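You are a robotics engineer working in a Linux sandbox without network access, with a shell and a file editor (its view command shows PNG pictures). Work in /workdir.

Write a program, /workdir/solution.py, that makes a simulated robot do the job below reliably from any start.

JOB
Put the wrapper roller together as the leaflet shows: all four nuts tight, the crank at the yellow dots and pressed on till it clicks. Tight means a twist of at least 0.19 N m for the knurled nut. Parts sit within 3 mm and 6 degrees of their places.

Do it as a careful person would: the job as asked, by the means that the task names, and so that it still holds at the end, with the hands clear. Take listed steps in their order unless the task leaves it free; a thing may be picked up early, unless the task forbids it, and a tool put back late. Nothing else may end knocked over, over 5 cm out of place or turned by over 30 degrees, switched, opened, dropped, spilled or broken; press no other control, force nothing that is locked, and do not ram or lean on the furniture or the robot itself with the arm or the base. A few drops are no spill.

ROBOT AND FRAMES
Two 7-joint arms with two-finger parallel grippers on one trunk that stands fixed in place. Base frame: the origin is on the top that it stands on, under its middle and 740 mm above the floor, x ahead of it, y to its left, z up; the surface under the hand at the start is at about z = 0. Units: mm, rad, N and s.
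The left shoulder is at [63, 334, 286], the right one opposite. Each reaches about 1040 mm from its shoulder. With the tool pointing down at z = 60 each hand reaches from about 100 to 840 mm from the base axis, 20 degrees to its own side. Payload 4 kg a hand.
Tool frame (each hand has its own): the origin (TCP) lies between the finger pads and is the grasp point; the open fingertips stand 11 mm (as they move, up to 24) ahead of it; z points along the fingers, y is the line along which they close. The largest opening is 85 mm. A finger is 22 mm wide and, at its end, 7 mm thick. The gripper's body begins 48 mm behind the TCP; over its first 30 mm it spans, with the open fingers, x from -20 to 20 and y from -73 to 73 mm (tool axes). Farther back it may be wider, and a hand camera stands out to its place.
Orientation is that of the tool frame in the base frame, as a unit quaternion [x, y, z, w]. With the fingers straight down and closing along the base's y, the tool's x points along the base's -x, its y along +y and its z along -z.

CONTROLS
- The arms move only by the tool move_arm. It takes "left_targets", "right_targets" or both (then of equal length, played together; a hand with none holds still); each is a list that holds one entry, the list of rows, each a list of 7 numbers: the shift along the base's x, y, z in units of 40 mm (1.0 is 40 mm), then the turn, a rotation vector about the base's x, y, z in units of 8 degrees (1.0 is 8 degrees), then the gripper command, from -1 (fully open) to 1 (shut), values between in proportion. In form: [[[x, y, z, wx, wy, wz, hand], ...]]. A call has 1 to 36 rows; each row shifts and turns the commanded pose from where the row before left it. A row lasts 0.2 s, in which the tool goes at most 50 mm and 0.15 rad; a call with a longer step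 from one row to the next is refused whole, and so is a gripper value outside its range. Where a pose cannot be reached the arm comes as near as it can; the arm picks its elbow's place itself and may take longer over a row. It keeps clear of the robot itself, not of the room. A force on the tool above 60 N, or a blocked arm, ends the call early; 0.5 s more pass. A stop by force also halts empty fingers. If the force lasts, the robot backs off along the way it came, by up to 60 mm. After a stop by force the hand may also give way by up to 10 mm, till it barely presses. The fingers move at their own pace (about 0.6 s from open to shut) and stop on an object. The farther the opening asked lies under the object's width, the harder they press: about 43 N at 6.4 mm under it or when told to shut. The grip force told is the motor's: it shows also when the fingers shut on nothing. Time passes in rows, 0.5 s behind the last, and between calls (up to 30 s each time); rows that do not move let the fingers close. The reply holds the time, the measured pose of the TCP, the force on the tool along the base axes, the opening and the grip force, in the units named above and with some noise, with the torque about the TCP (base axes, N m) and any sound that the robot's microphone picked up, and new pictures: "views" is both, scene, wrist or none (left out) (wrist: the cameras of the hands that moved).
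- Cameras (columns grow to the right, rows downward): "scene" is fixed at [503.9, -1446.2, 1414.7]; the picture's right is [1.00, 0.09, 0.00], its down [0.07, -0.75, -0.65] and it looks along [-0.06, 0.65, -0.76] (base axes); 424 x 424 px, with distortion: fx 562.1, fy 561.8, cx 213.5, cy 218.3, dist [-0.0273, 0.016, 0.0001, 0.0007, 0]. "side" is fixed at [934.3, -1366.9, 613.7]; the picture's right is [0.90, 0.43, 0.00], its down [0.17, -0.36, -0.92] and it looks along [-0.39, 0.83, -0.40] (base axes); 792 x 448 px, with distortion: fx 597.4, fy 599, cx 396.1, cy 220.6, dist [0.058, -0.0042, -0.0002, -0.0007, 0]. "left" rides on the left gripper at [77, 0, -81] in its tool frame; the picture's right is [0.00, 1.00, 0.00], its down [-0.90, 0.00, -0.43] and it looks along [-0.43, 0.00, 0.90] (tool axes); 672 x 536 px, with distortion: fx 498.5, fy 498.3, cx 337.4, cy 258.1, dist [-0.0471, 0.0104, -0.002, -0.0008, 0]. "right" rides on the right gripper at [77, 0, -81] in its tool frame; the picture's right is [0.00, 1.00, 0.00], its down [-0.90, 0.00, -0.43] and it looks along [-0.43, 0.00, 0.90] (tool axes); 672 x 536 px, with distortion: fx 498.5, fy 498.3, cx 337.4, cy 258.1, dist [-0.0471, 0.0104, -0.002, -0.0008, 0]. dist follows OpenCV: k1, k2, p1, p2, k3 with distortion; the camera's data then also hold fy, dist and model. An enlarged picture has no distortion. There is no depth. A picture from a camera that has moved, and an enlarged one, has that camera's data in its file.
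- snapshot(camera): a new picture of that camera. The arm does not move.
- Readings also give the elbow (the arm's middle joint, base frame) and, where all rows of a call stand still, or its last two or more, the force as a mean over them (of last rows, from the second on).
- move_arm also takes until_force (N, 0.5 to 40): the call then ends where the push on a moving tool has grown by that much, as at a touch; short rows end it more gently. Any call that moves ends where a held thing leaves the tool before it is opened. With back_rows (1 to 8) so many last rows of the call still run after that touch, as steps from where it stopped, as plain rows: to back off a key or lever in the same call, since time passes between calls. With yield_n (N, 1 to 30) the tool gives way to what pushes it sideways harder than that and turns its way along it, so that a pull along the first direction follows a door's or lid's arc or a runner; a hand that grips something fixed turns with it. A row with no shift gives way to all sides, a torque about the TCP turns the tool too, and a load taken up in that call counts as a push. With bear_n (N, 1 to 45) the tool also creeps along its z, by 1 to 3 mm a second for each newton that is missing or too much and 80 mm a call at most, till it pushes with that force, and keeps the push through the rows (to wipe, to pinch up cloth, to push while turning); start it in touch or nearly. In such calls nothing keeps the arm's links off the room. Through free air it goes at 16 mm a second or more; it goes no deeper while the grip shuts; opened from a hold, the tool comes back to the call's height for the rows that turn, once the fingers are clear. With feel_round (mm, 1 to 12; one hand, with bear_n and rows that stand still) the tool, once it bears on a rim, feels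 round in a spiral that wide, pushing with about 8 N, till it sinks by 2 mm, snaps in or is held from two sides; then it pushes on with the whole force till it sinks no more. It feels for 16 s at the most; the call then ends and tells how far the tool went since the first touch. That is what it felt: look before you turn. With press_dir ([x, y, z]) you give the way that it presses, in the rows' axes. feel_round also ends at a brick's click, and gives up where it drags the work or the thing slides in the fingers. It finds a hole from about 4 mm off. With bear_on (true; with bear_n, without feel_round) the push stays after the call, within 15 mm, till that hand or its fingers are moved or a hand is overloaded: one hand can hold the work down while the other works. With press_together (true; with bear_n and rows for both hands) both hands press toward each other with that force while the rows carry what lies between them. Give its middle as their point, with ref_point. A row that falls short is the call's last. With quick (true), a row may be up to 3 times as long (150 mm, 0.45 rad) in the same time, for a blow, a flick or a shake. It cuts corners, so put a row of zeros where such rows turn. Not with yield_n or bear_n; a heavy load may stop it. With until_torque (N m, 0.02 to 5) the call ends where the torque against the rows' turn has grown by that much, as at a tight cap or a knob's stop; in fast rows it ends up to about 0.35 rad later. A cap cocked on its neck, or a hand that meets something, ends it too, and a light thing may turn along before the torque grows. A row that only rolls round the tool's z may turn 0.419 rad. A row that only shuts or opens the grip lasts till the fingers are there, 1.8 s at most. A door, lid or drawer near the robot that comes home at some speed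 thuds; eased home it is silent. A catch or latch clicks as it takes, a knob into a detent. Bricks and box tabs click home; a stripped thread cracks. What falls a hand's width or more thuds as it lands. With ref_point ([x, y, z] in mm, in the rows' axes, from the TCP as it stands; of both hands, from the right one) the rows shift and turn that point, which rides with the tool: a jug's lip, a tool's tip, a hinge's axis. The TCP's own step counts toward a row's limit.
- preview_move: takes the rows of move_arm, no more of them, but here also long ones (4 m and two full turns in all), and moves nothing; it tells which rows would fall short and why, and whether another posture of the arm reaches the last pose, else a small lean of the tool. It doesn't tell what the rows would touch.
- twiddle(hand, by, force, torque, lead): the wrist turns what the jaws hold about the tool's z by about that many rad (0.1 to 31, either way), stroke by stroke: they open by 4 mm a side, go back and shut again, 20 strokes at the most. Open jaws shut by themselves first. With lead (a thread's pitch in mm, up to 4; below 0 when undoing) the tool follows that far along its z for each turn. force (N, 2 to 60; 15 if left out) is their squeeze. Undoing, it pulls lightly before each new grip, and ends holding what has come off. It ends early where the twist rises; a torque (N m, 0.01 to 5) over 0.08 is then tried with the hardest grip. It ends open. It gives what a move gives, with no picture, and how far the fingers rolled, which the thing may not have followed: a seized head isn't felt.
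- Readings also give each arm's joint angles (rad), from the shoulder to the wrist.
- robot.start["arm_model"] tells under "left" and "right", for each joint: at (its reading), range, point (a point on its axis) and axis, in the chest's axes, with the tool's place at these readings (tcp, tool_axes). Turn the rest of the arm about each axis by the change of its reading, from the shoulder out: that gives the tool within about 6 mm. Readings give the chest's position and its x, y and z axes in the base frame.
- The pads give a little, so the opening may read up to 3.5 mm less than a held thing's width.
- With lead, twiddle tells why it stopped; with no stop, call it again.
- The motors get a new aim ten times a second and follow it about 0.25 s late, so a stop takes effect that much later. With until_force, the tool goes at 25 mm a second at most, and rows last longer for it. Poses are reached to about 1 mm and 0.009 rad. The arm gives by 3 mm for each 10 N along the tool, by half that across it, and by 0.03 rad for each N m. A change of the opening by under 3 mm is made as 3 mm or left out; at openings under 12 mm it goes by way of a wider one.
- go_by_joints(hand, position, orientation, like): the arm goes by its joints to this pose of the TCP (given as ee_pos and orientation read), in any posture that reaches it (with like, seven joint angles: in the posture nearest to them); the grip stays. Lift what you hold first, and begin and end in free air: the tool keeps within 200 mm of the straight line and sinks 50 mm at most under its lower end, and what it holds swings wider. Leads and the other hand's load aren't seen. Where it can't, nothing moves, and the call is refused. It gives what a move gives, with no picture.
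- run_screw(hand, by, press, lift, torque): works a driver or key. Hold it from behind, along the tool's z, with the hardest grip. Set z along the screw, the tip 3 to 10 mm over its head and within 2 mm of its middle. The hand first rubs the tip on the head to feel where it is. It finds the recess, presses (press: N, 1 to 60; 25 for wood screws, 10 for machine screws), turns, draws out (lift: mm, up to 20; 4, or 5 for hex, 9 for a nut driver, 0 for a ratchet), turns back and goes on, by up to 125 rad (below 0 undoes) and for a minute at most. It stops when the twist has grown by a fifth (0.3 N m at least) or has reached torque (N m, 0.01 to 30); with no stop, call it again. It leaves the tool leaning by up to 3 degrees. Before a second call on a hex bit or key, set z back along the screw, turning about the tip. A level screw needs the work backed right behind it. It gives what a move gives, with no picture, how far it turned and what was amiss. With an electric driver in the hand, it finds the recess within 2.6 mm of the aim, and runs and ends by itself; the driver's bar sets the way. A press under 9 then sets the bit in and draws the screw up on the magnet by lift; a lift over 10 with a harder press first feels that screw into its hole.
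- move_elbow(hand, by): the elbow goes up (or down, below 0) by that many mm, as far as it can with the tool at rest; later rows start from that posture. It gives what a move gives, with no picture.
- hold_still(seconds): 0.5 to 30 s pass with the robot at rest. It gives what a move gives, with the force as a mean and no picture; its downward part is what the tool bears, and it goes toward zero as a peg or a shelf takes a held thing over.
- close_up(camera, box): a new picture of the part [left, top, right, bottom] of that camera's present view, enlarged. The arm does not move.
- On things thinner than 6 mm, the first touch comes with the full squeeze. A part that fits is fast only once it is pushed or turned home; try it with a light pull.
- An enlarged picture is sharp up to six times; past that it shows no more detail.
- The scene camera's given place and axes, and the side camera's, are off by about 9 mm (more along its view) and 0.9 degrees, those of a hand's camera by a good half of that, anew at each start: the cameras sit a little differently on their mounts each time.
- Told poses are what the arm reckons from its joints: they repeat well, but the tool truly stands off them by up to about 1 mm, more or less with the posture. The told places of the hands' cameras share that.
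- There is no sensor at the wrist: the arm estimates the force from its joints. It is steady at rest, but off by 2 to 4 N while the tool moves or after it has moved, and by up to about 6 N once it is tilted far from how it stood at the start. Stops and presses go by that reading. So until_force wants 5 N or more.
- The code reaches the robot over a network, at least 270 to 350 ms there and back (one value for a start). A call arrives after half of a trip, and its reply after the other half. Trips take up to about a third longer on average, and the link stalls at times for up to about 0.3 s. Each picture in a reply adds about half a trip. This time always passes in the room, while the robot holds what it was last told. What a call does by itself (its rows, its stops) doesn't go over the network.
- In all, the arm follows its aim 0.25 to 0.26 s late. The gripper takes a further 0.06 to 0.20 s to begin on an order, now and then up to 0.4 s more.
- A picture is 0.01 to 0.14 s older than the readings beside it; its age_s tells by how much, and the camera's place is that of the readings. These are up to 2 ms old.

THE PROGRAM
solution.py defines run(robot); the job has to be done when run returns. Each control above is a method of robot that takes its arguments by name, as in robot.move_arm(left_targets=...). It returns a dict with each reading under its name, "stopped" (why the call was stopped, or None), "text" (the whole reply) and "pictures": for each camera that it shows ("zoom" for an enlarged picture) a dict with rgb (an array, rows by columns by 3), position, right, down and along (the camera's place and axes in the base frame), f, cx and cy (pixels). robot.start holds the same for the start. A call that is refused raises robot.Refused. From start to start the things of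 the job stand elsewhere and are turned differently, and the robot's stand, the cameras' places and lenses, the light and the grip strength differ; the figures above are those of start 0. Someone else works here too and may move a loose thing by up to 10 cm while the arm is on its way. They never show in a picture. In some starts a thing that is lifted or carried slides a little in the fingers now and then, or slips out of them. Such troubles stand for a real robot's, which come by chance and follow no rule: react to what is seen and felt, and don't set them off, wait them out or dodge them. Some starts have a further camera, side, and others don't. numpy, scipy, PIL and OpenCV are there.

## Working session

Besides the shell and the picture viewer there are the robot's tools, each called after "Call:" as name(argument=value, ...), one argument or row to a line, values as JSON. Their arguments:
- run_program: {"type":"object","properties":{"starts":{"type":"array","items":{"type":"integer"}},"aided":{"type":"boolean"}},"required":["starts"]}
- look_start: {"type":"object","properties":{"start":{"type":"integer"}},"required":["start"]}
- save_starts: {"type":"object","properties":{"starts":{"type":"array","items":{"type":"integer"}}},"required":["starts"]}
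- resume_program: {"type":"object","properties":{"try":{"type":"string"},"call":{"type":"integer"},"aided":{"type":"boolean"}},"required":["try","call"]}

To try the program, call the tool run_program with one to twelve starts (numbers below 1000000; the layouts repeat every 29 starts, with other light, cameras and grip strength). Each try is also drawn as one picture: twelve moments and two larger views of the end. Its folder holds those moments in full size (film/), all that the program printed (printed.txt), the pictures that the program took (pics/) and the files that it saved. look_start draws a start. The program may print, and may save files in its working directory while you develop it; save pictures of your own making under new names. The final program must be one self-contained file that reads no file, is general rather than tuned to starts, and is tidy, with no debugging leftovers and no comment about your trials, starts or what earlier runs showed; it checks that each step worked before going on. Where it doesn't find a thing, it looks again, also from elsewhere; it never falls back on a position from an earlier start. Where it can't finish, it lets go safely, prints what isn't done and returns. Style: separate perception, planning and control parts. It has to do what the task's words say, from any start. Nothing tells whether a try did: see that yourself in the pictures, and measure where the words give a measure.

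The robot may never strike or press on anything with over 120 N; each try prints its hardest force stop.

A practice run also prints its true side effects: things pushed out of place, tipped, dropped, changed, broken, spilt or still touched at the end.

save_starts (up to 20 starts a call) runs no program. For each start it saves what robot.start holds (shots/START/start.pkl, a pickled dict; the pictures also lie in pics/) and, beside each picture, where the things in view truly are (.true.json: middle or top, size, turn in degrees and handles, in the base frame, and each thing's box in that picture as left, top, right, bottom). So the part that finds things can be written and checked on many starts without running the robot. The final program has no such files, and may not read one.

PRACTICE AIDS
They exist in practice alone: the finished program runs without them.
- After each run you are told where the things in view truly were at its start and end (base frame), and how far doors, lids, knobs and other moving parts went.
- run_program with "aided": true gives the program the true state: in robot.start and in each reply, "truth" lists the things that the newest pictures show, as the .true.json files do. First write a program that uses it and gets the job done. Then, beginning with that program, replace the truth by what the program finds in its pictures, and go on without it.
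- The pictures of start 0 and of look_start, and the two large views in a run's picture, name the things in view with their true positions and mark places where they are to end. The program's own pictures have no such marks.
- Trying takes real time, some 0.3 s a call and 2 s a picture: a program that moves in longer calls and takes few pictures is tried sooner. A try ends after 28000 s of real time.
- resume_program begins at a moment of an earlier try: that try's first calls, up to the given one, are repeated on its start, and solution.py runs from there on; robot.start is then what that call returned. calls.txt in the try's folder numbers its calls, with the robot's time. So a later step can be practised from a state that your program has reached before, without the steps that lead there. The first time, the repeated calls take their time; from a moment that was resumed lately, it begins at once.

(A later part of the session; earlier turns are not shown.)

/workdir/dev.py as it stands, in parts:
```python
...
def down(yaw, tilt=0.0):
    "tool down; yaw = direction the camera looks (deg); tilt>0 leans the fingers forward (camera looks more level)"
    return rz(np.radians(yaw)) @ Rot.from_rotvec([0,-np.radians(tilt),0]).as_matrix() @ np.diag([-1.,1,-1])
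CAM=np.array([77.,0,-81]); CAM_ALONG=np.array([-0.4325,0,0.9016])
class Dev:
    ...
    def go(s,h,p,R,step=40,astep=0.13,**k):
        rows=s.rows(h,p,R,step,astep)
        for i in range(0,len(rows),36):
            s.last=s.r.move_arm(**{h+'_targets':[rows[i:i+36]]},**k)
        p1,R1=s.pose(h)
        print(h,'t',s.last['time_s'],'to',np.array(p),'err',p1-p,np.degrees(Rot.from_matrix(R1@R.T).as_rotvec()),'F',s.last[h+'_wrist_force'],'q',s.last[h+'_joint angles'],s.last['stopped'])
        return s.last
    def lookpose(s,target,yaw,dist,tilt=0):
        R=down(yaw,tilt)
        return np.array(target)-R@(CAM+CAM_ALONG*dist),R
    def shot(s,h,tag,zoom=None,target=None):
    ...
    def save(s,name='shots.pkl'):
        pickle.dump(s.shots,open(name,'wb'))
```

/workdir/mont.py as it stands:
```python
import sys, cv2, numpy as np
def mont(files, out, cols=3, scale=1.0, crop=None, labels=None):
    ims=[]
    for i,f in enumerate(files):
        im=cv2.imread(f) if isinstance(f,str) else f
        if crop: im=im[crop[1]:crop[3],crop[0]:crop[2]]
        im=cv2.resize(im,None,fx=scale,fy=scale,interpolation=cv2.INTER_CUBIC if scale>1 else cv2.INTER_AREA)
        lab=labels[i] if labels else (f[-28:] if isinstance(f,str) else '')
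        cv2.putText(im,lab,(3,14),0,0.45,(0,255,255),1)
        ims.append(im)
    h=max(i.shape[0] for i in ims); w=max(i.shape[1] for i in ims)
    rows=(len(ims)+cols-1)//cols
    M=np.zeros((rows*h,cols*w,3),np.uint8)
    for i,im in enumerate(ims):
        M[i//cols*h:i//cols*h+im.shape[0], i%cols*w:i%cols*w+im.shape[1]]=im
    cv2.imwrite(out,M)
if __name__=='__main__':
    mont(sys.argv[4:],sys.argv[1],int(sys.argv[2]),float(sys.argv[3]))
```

View /workdir/v/a.png

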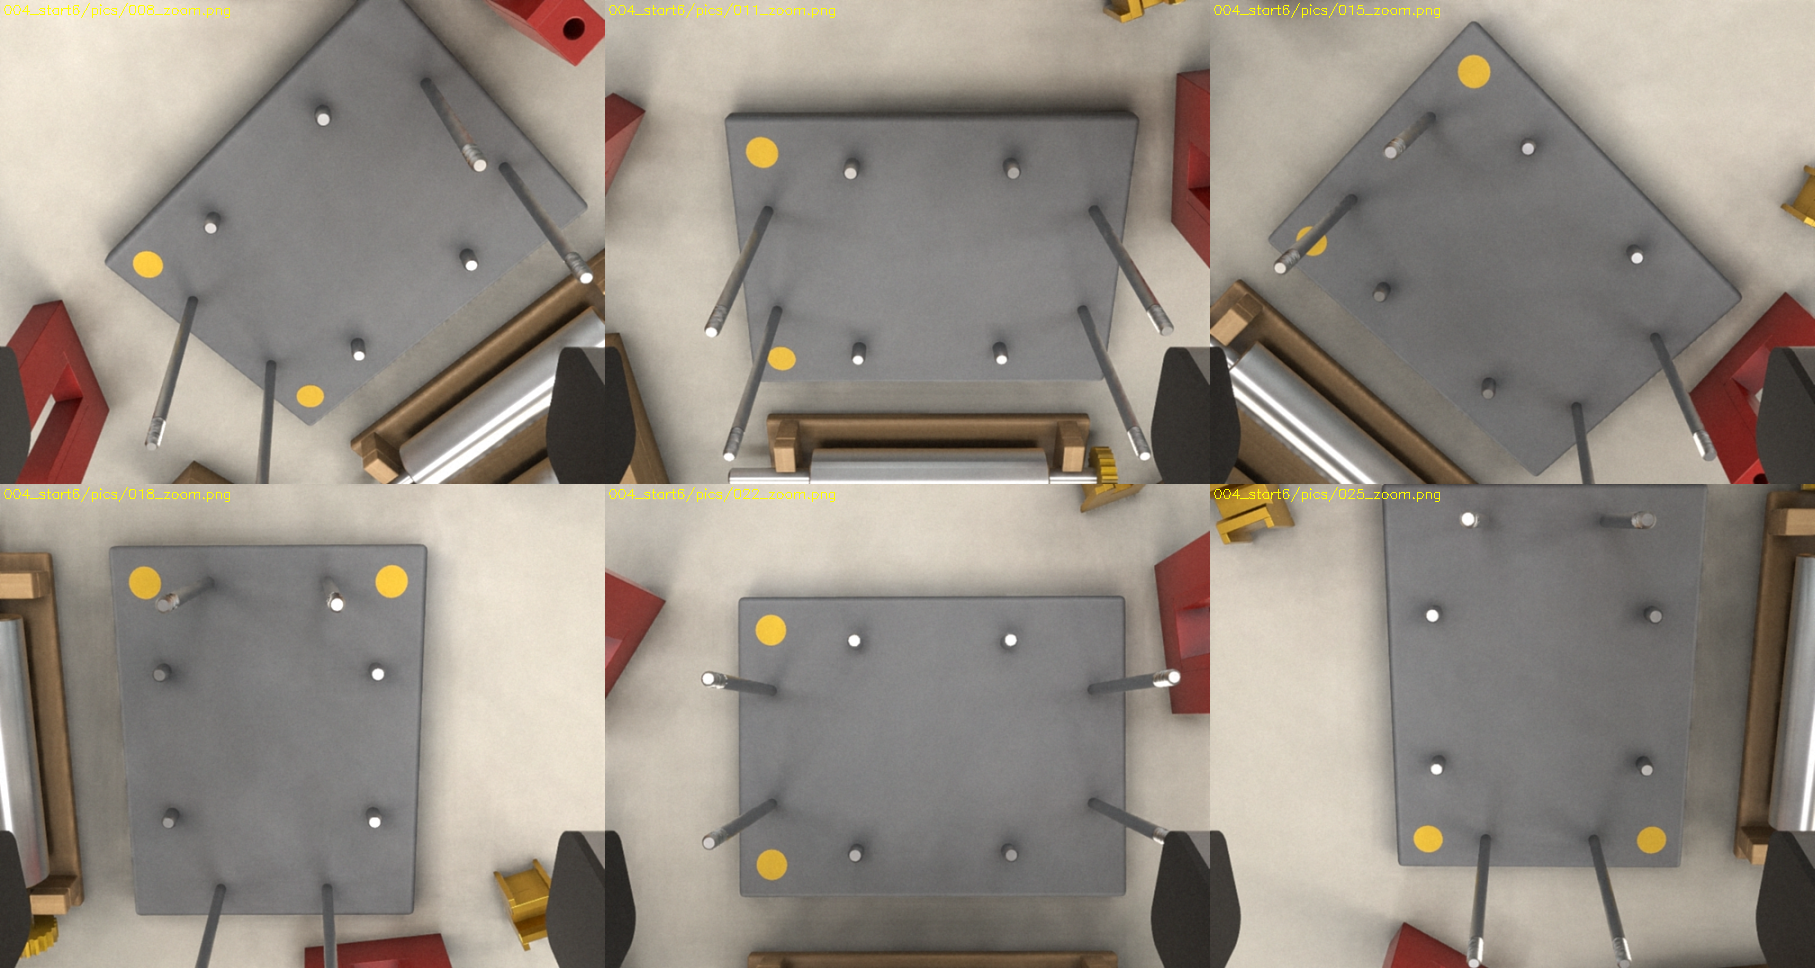

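```bash
cd /workdir; cat > solution.py <<'EOF'
import sys, os, time
sys.path.insert(0,'/workdir')
from dev import *
def run(robot):
    d=Dev(robot)
    d.go('left',[330,100,380],down(0))
    def view(tag,P,views,size):
        for yaw,dist,tilt in views:
            p,R=d.lookpose(P,yaw,dist,tilt)
            p[2]=max(p[2],125)
            d.go('right',p,R)
            c=p+R@CAM; rng=np.linalg.norm(c-P)
            d.shot('right',tag,min(6,536/498.5*rng/size),P)
    d.go('right',[450,-550,300],down(45))
    view('plate',np.array([345,-412,10.]),[(0,380,-10),(45,380,0),(90,380,-10),(135,380,-10),(200,380,-15),(250,380,-15)],270)
    d.go('right',[450,-550,300],down(160))
    view('block',np.array([355,-729,17.]),[(167,230,0),(80,230,20),(80,230,-25),(35,230,15),(-9,230,20)],55)
    view('nut',np.array([505,-623,7.]),[(20,230,20),(70,230,-25),(120,230,20)],40)
    view('bar',np.array([525,-577,6.]),[(125,230,10),(35,230,-25),(35,230,20)],95)
    view('crank',np.array([720,-491,10.]),[(36,230,-25),(36,230,15),(-30,230,15),(80,230,10),(126,230,10),(170,230,0)],90)
    d.go('right',[550,-550,300],down(120))
    view('ramp',np.array([527,-486,29.]),[(143,280,20),(53,280,10),(53,280,-25),(-30,280,10)],130)
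    d.go('right',[500,-550,300],down(60))
    view('frame',np.array([389,-537,50.]),[(44,270,-25),(44,270,15),(90,270,15),(134,270,20)],120)
    view('frametop',np.array([389,-537,88.]),[(134,190,-20)],80)
    d.go('right',[450,-400,300],down(60))
    view('rollers',np.array([470,-270,29.]),[(44,330,-25),(134,330,0),(90,330,0)],230)
    view('rollerend',np.array([520,-375,29.]),[(134,260,20),(90,260,15),(44,260,-20)],70)
    view('gears',np.array([400,-200,29.]),[(44,260,-20),(0,260,0)],110)
    d.go('right',[450,-250,300],down(44,20))
    d.shot('right','leaf')
    for bx in (0,1,2):
        for by in (0,1,2):
            robot.close_up(camera='right',box=[bx*200,by*160,bx*200+270,by*160+215])
    d.save()
EOF
```

```text
(no output)
```

Call:
run_program(
  starts=[10],
  aided=true,
)

```text
start 10: the program ran to its end; ended at 147 s after 97 calls; force stops 0; side effects: none; picture: runs/005_start10/film.png
truly, at the start (base frame, mm): side frame middle [229.0, -301.0, 44.0], turned -40.0 degrees; bridge bar middle [54.0, -429.0, 6.0], turned -35.0 degrees; bearing block middle [320.0, -210.0, 17.0], turned 151.0 degrees; bearing block middle [219.0, -142.0, 17.0], turned -30.0 degrees; dough ramp middle [196.0, -488.0, 29.0], turned 100.0 degrees; side frame middle [389.0, -537.0, 44.0], turned -46.0 degrees; bridge bar middle [525.0, -577.0, 6.0], turned 35.0 degrees; bearing block middle [611.0, -420.0, 17.0], turned 77.0 degrees; bearing block middle [355.0, -729.0, 17.0], turned -9.0 degrees; dough ramp middle [527.0, -486.0, 29.0], turned -37.0 degrees; drive roller middle [449.0, -298.0, 29.0], turned 44.0 degrees; pressure roller middle [492.0, -242.0, 29.0], turned 44.0 degrees; knurled nut middle [231.0, -214.0, 7.0], turned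 115.0 degrees; knurled nut middle [505.0, -623.0, 7.0], turned -29.0 degrees; knurled nut middle [599.0, -612.0, 7.0], turned -148.0 degrees; crank middle [720.0, -491.0, 10.0], turned 36.0 degrees
truly, at the end (base frame, mm): side frame middle [229.0, -301.0, 44.0], turned -40.0 degrees; bridge bar middle [54.0, -429.0, 6.0], turned -35.0 degrees; bearing block middle [320.0, -210.0, 17.0], turned 151.0 degrees; bearing block middle [219.0, -142.0, 17.0], turned -30.0 degrees; dough ramp middle [196.0, -488.0, 29.0], turned 100.0 degrees; side frame middle [389.0, -537.0, 44.0], turned -46.0 degrees; bridge bar middle [525.0, -577.0, 6.0], turned 35.0 degrees; bearing block middle [611.0, -420.0, 17.0], turned 77.0 degrees; bearing block middle [355.0, -729.0, 17.0], turned -9.0 degrees; dough ramp middle [527.0, -486.0, 29.0], turned -37.0 degrees; drive roller middle [449.0, -298.0, 29.0], turned 44.0 degrees; pressure roller middle [492.0, -242.0, 29.0], turned 44.0 degrees; knurled nut middle [231.0, -214.0, 7.0], turned 115.0 degrees; knurled nut middle [505.0, -623.0, 7.0], turned -29.0 degrees; knurled nut middle [599.0, -612.0, 7.0], turned -148.0 degrees; crank middle [720.0, -491.0, 10.0], turned 36.0 degrees
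, 2.8] q [0.234, 0.808, 1.524, 1.328, -0.817, 1.707, -0.963] None
right t 101.4 to [ 412.45 -514.36  214.02] err [ 0.05 -0.04  0.28] [-0.36  0.04  0.13] F [1.4, -0.5, -0.8] q [0.579, 1.101, 1.738, 1.693, -0.674, 1.496, -1.192] None
right t 104.1 to [ 331.12 -592.89  196.6 ] err [ 0.18 -0.01 -0.3 ] [ 0.44 -0.21  0.25] F [1.7, -2.3, 0.3] q [-0.08, 0.691, 1.443, 1.922, -0.883, 1.452, -0.548] None
right t 107.0 to [ 389.   -617.46  196.6 ] err [-0.3  -0.34  0.3 ] [-0.06  0.17 -0.06] F [1.2, 0.0, 1.4] q [-0.197, 0.777, 1.171, 1.552, -0.759, 1.567, -0.106] None
right t 109.5 to [ 453.56 -603.85  189.03] err [ 0.44 -0.25 -0.03] [-0.19 -0.14 -0.15] F [-0.2, -0.2, 2.1] q [-0.215, 0.894, 0.949, 1.199, -0.604, 1.707, 0.288] None
right t 112.1 to [ 370.92 -518.28  174.63] err [-0.62  0.28 -0.33] [-0.05 -0.13 -0.14] F [0.6, -1.3, 1.6] q [0.724, 0.419, 1.536, 2.325, -0.798, 0.567, 0.564] None
right t 115.8 to [ 450 -400  300] err [-0.2 -0.5  0.4] [-0.16  0.04  0.26] F [3.3, -2.1, -1.3] q [0.745, 0.827, 1.857, 1.651, -0.792, 1.723, -1.009] None
right t 117.6 to [ 492.98 -247.81  253.02] err [-0.28 -0.19 -1.12] [-0.28 -0.22 -0.04] F [0.7, -1.6, 2.5] q [0.899, 1.21, 1.84, 1.248, -0.831, 2.033, -1.74] None
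right t 121.7 to [ 515.66 -317.28  245.53] err [1.14 0.58 0.87] [0.07 0.47 0.35] F [2.0, -1.0, 0.8] q [0.761, 0.649, 1.26, 1.569, -0.623, 1.393, -0.239] None
right t 124.4 to [ 470.   -335.73  245.53] err [-0.9  -0.38 -0.33] [ 0.24 -0.08 -0.49] F [1.0, -1.1, 1.2] q [0.887, 0.695, 1.541, 1.74, -0.707, 1.424, -0.808] None
right t 127.3 to [ 579.59 -436.71  161.04] err [ 0.41  0.11 -0.34] [ 0.02 -0.14  0.35] F [1.7, -1.4, 1.5] q [0.077, 1.007, 0.955, 1.052, -0.801, 1.758, -0.072] None
right t 129.9 to [ 520.   -448.95  168.01] err [ 0.4  -0.15  0.49] [-0.05  0.02 -0.16] F [1.8, -0.7, 4.0] q [0.222, 0.84, 1.166, 1.566, -0.92, 1.508, -0.483] None
right t 132.8 to [ 533.78 -361.69  185.29] err [-0.08 -0.41  0.01] [-0.32  0.11 -0.18] F [-0.5, -2.0, -0.4] q [0.691, 1.129, 1.543, 1.351, -0.78, 1.682, -1.676] None
right t 135.4 to [ 413.78 -186.69  185.29] err [-0.08 -0.11  0.21] [-0.12 -0.05 -0.07] F [-0.3, -2.0, 1.7] q [1.211, 1.063, 1.593, 1.63, -0.737, 1.688, -1.934] None
right t 138.3 to [ 364.55 -200.    182.42] err [0.05 0.   0.08] [ 0.11 -0.34  0.23] F [0.2, -3.1, 0.3] q [1.372, 1.045, 1.932, 2.091, -0.948, 1.585, -2.318] None
right t 141.1 to [ 450 -250  300] err [ 0.1 -0.1  0.8] [0.03 0.11 0.29] F [0.5, 0.8, -0.3] q [1.244, 0.588, 1.892, 1.92, -0.909, 1.454, -1.546] None
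```

```bash
cd /workdir; cat > ms.py <<'EOF'
import sys,pickle,cv2,numpy as np
from mont import mont
S=pickle.load(open(sys.argv[1],'rb'))
sel=[(i,s) for i,s in enumerate(S) if s['tag'] in sys.argv[4:]]
mont([s['pic']['rgb'][...,::-1].copy() for i,s in sel],'v/a.png',int(sys.argv[2]),float(sys.argv[3]),labels=[f"{i} {s['tag']}" for i,s in sel])
EOF
python3 ms.py runs/005_start10/shots.pkl 4 0.7 block nut bar
```

```text
(no output)
```

View /workdir/v/a.png

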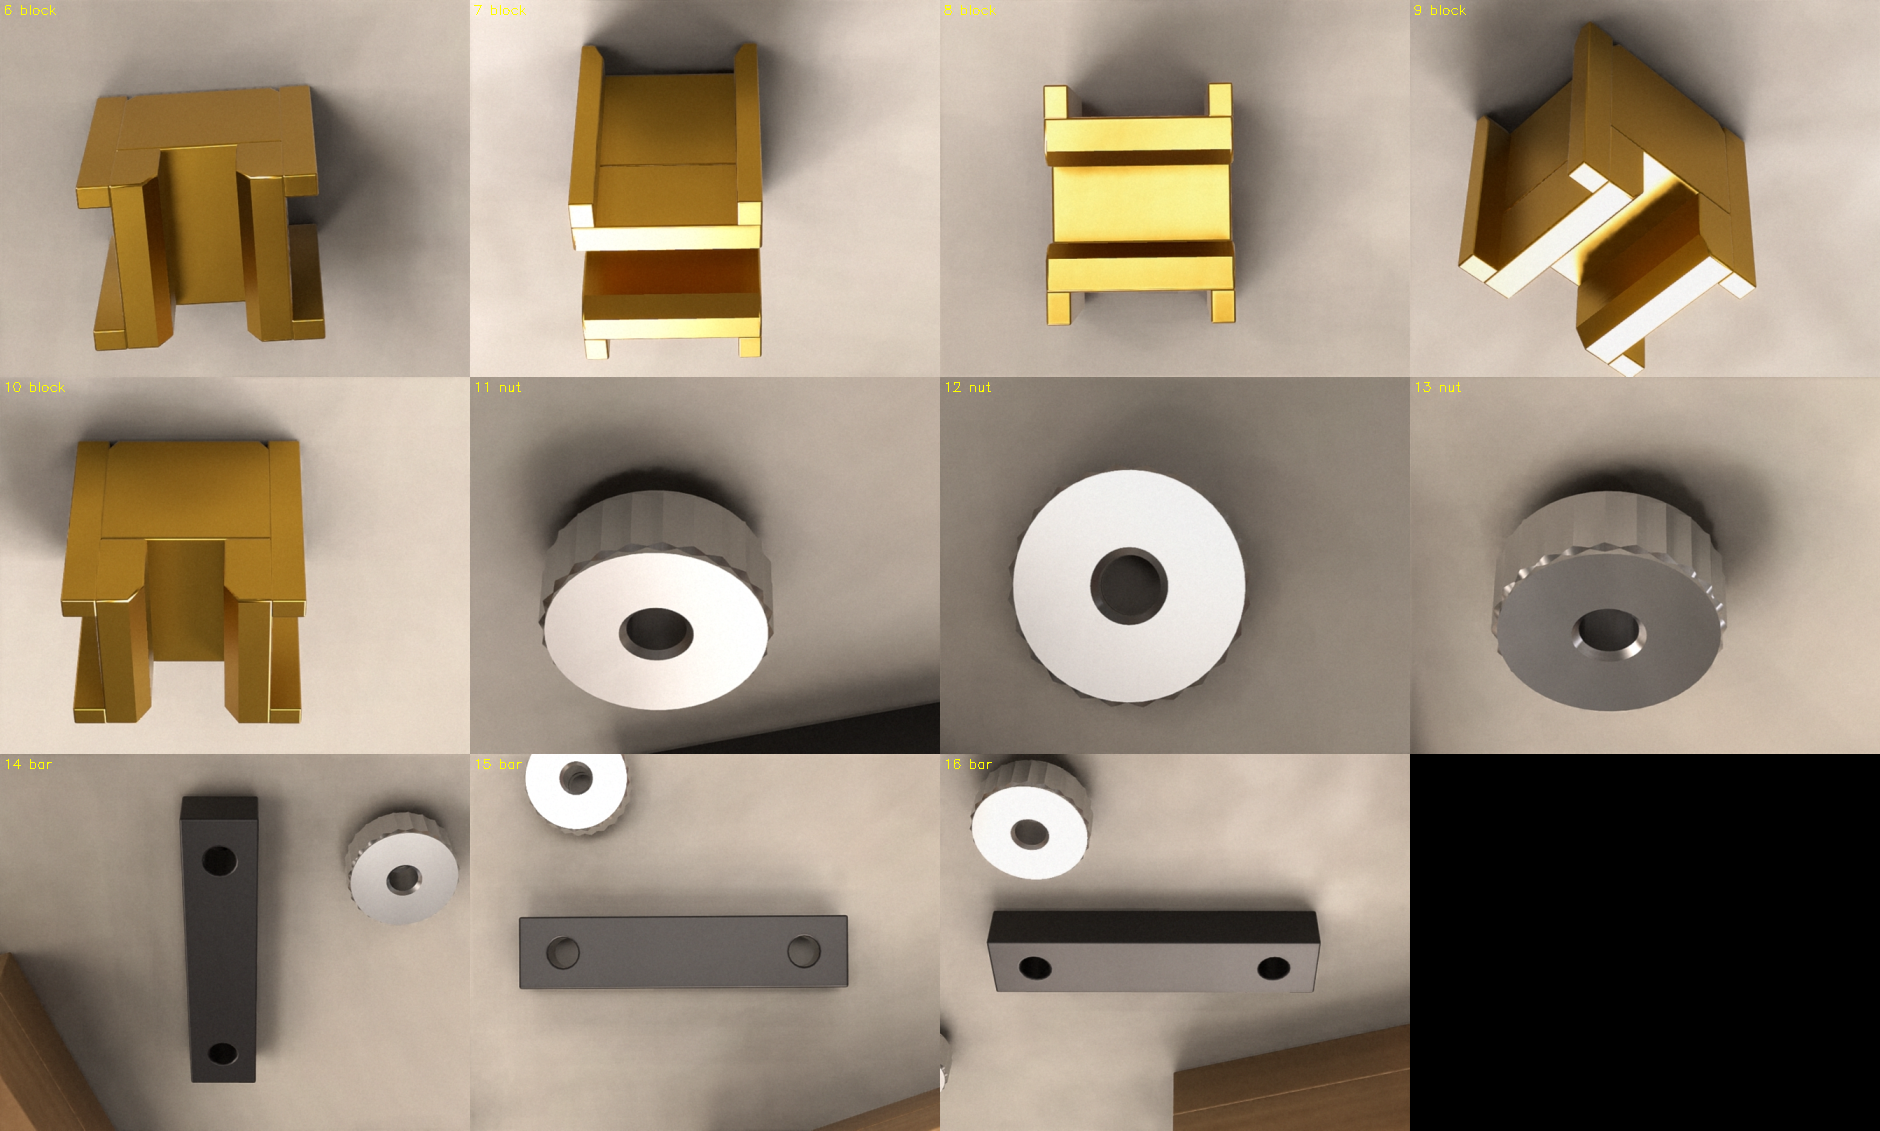

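```bash
cd /workdir; python3 ms.py runs/005_start10/shots.pkl 4 0.7 crank ramp frame frametop; cp v/a.png v/b.png;  python3 ms.py runs/005_start10/shots.pkl 3 0.9 rollers rollerend gears leaf
```

```text
(no output)
```

View /workdir/v/b.png

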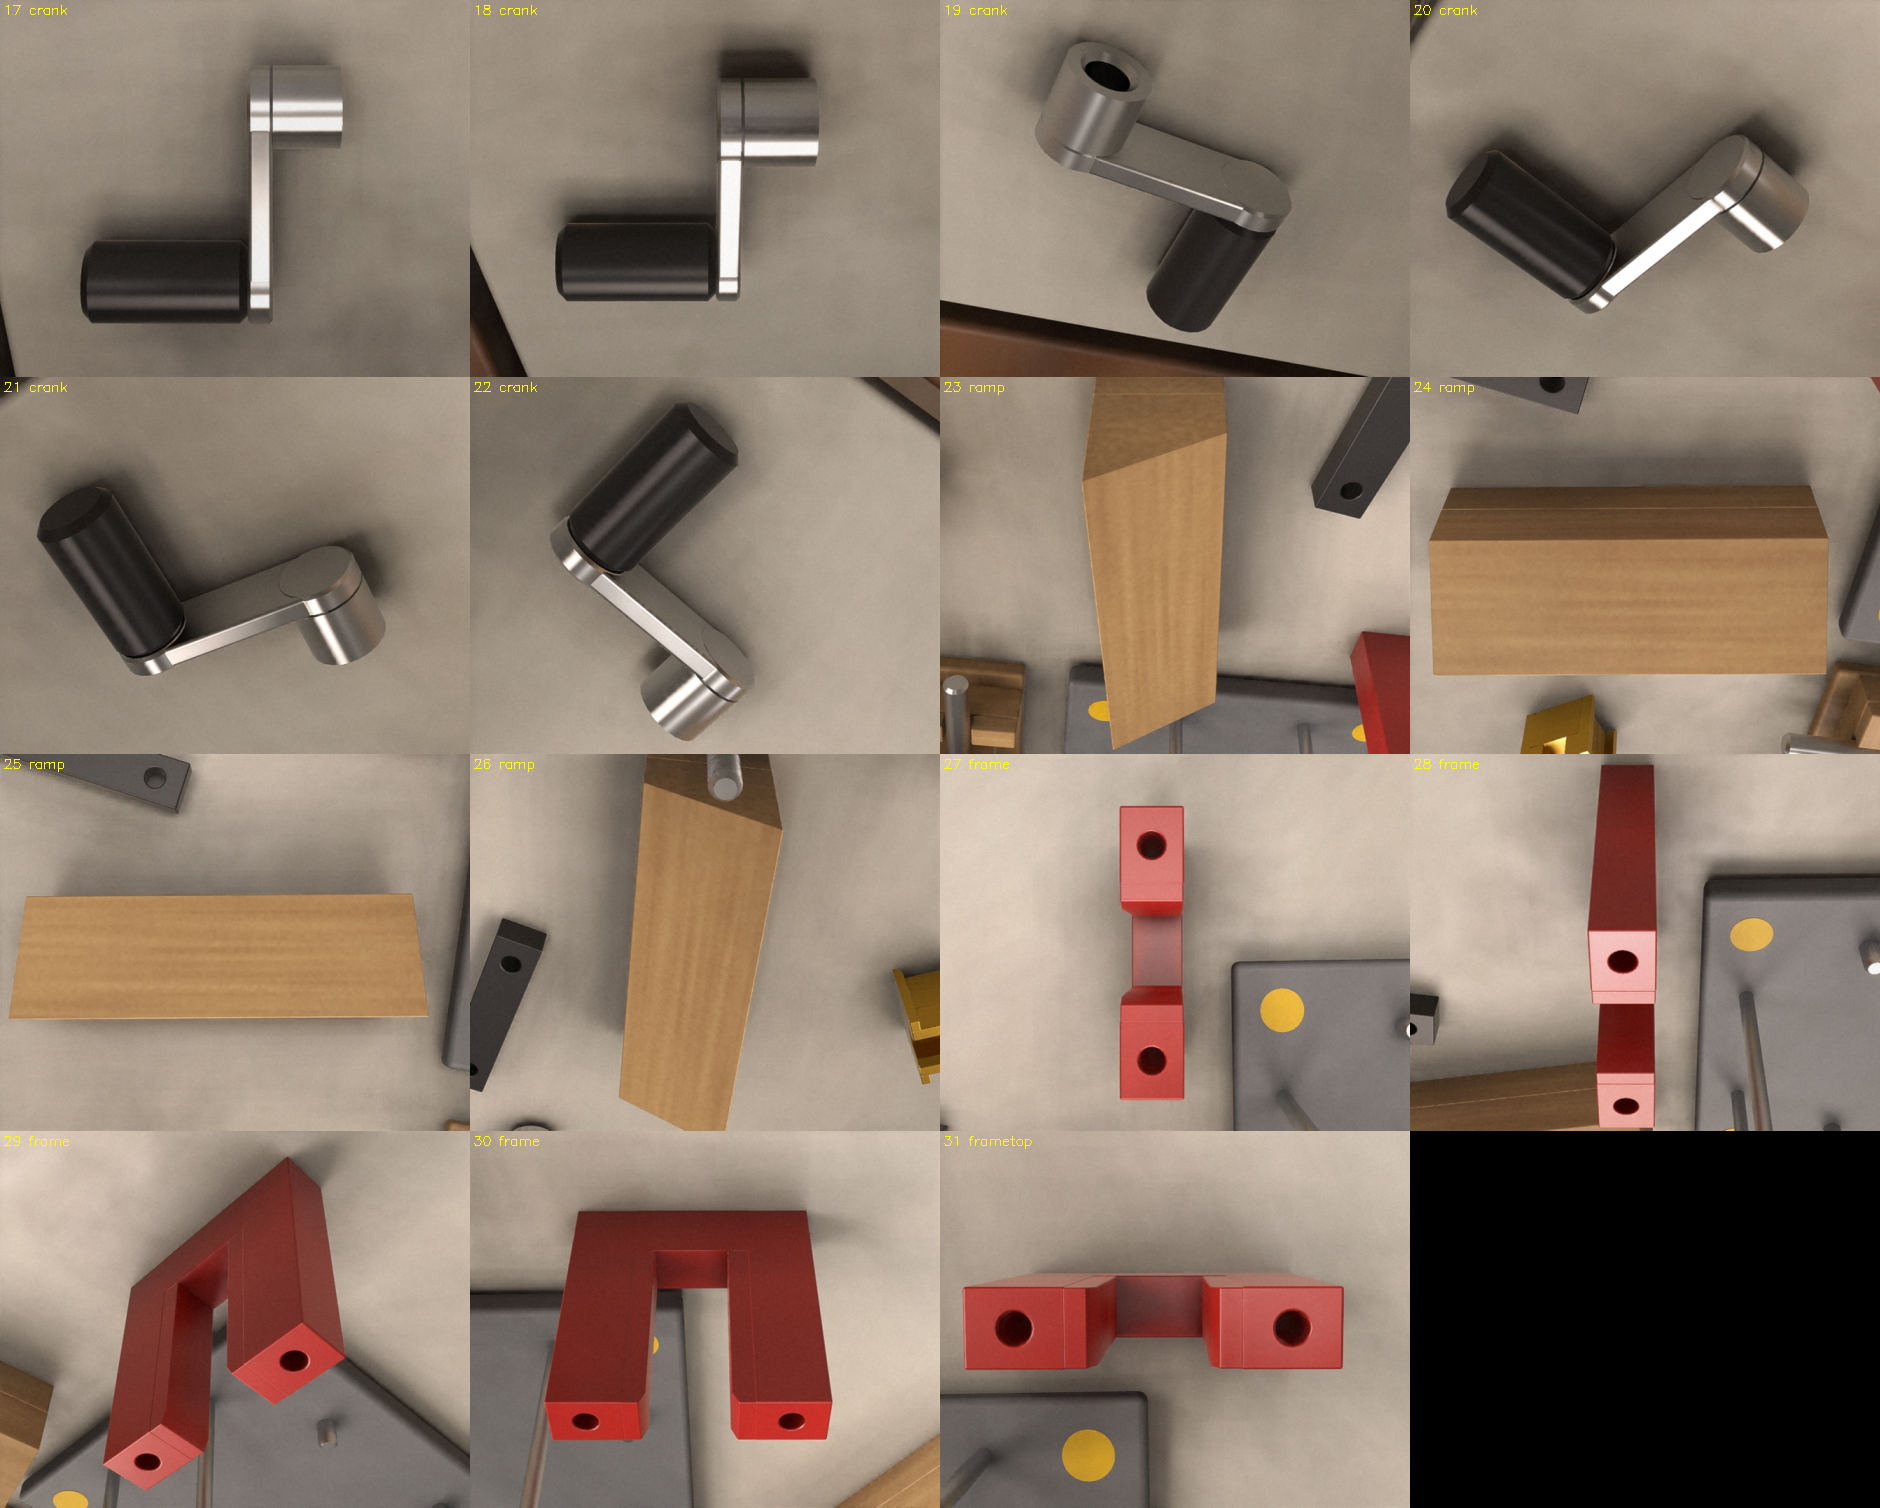

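View /workdir/v/a.png

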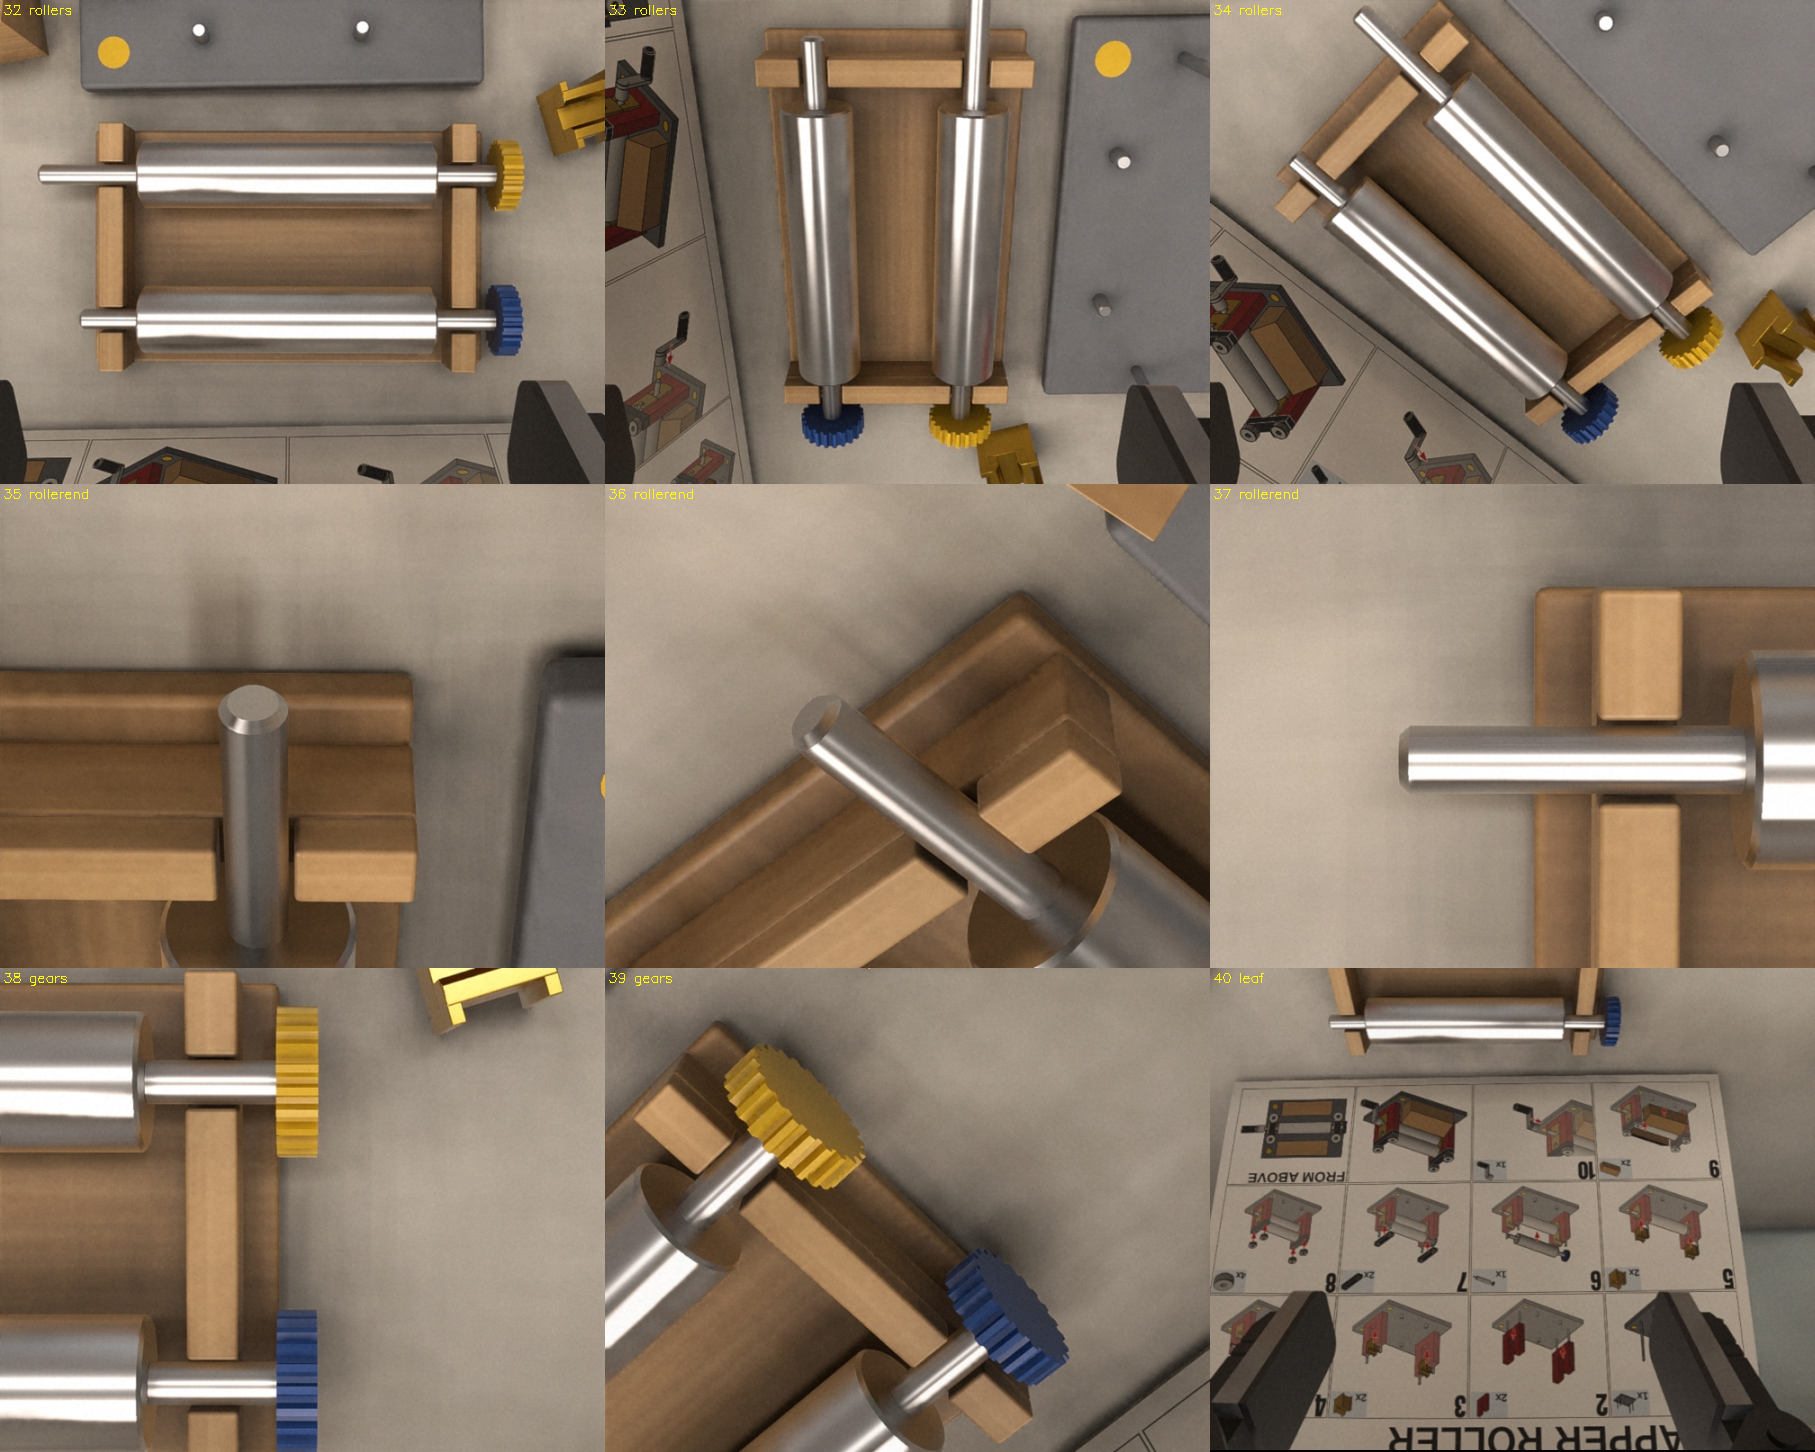

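```bash
cd /workdir; python3 - <<'EOF'
import glob,cv2
from mont import mont
fs=sorted(glob.glob('runs/005_start10/pics/*zoom.png'))[-9:]
ims=[cv2.rotate(cv2.imread(f),cv2.ROTATE_180) for f in [fs[6],fs[3],fs[0]]]
ims=[cv2.convertScaleAbs(i[:300],alpha=1.5) for i in ims]
mont(ims,'v/a.png',2,1.4)
EOF
```

```text
(no output)
```

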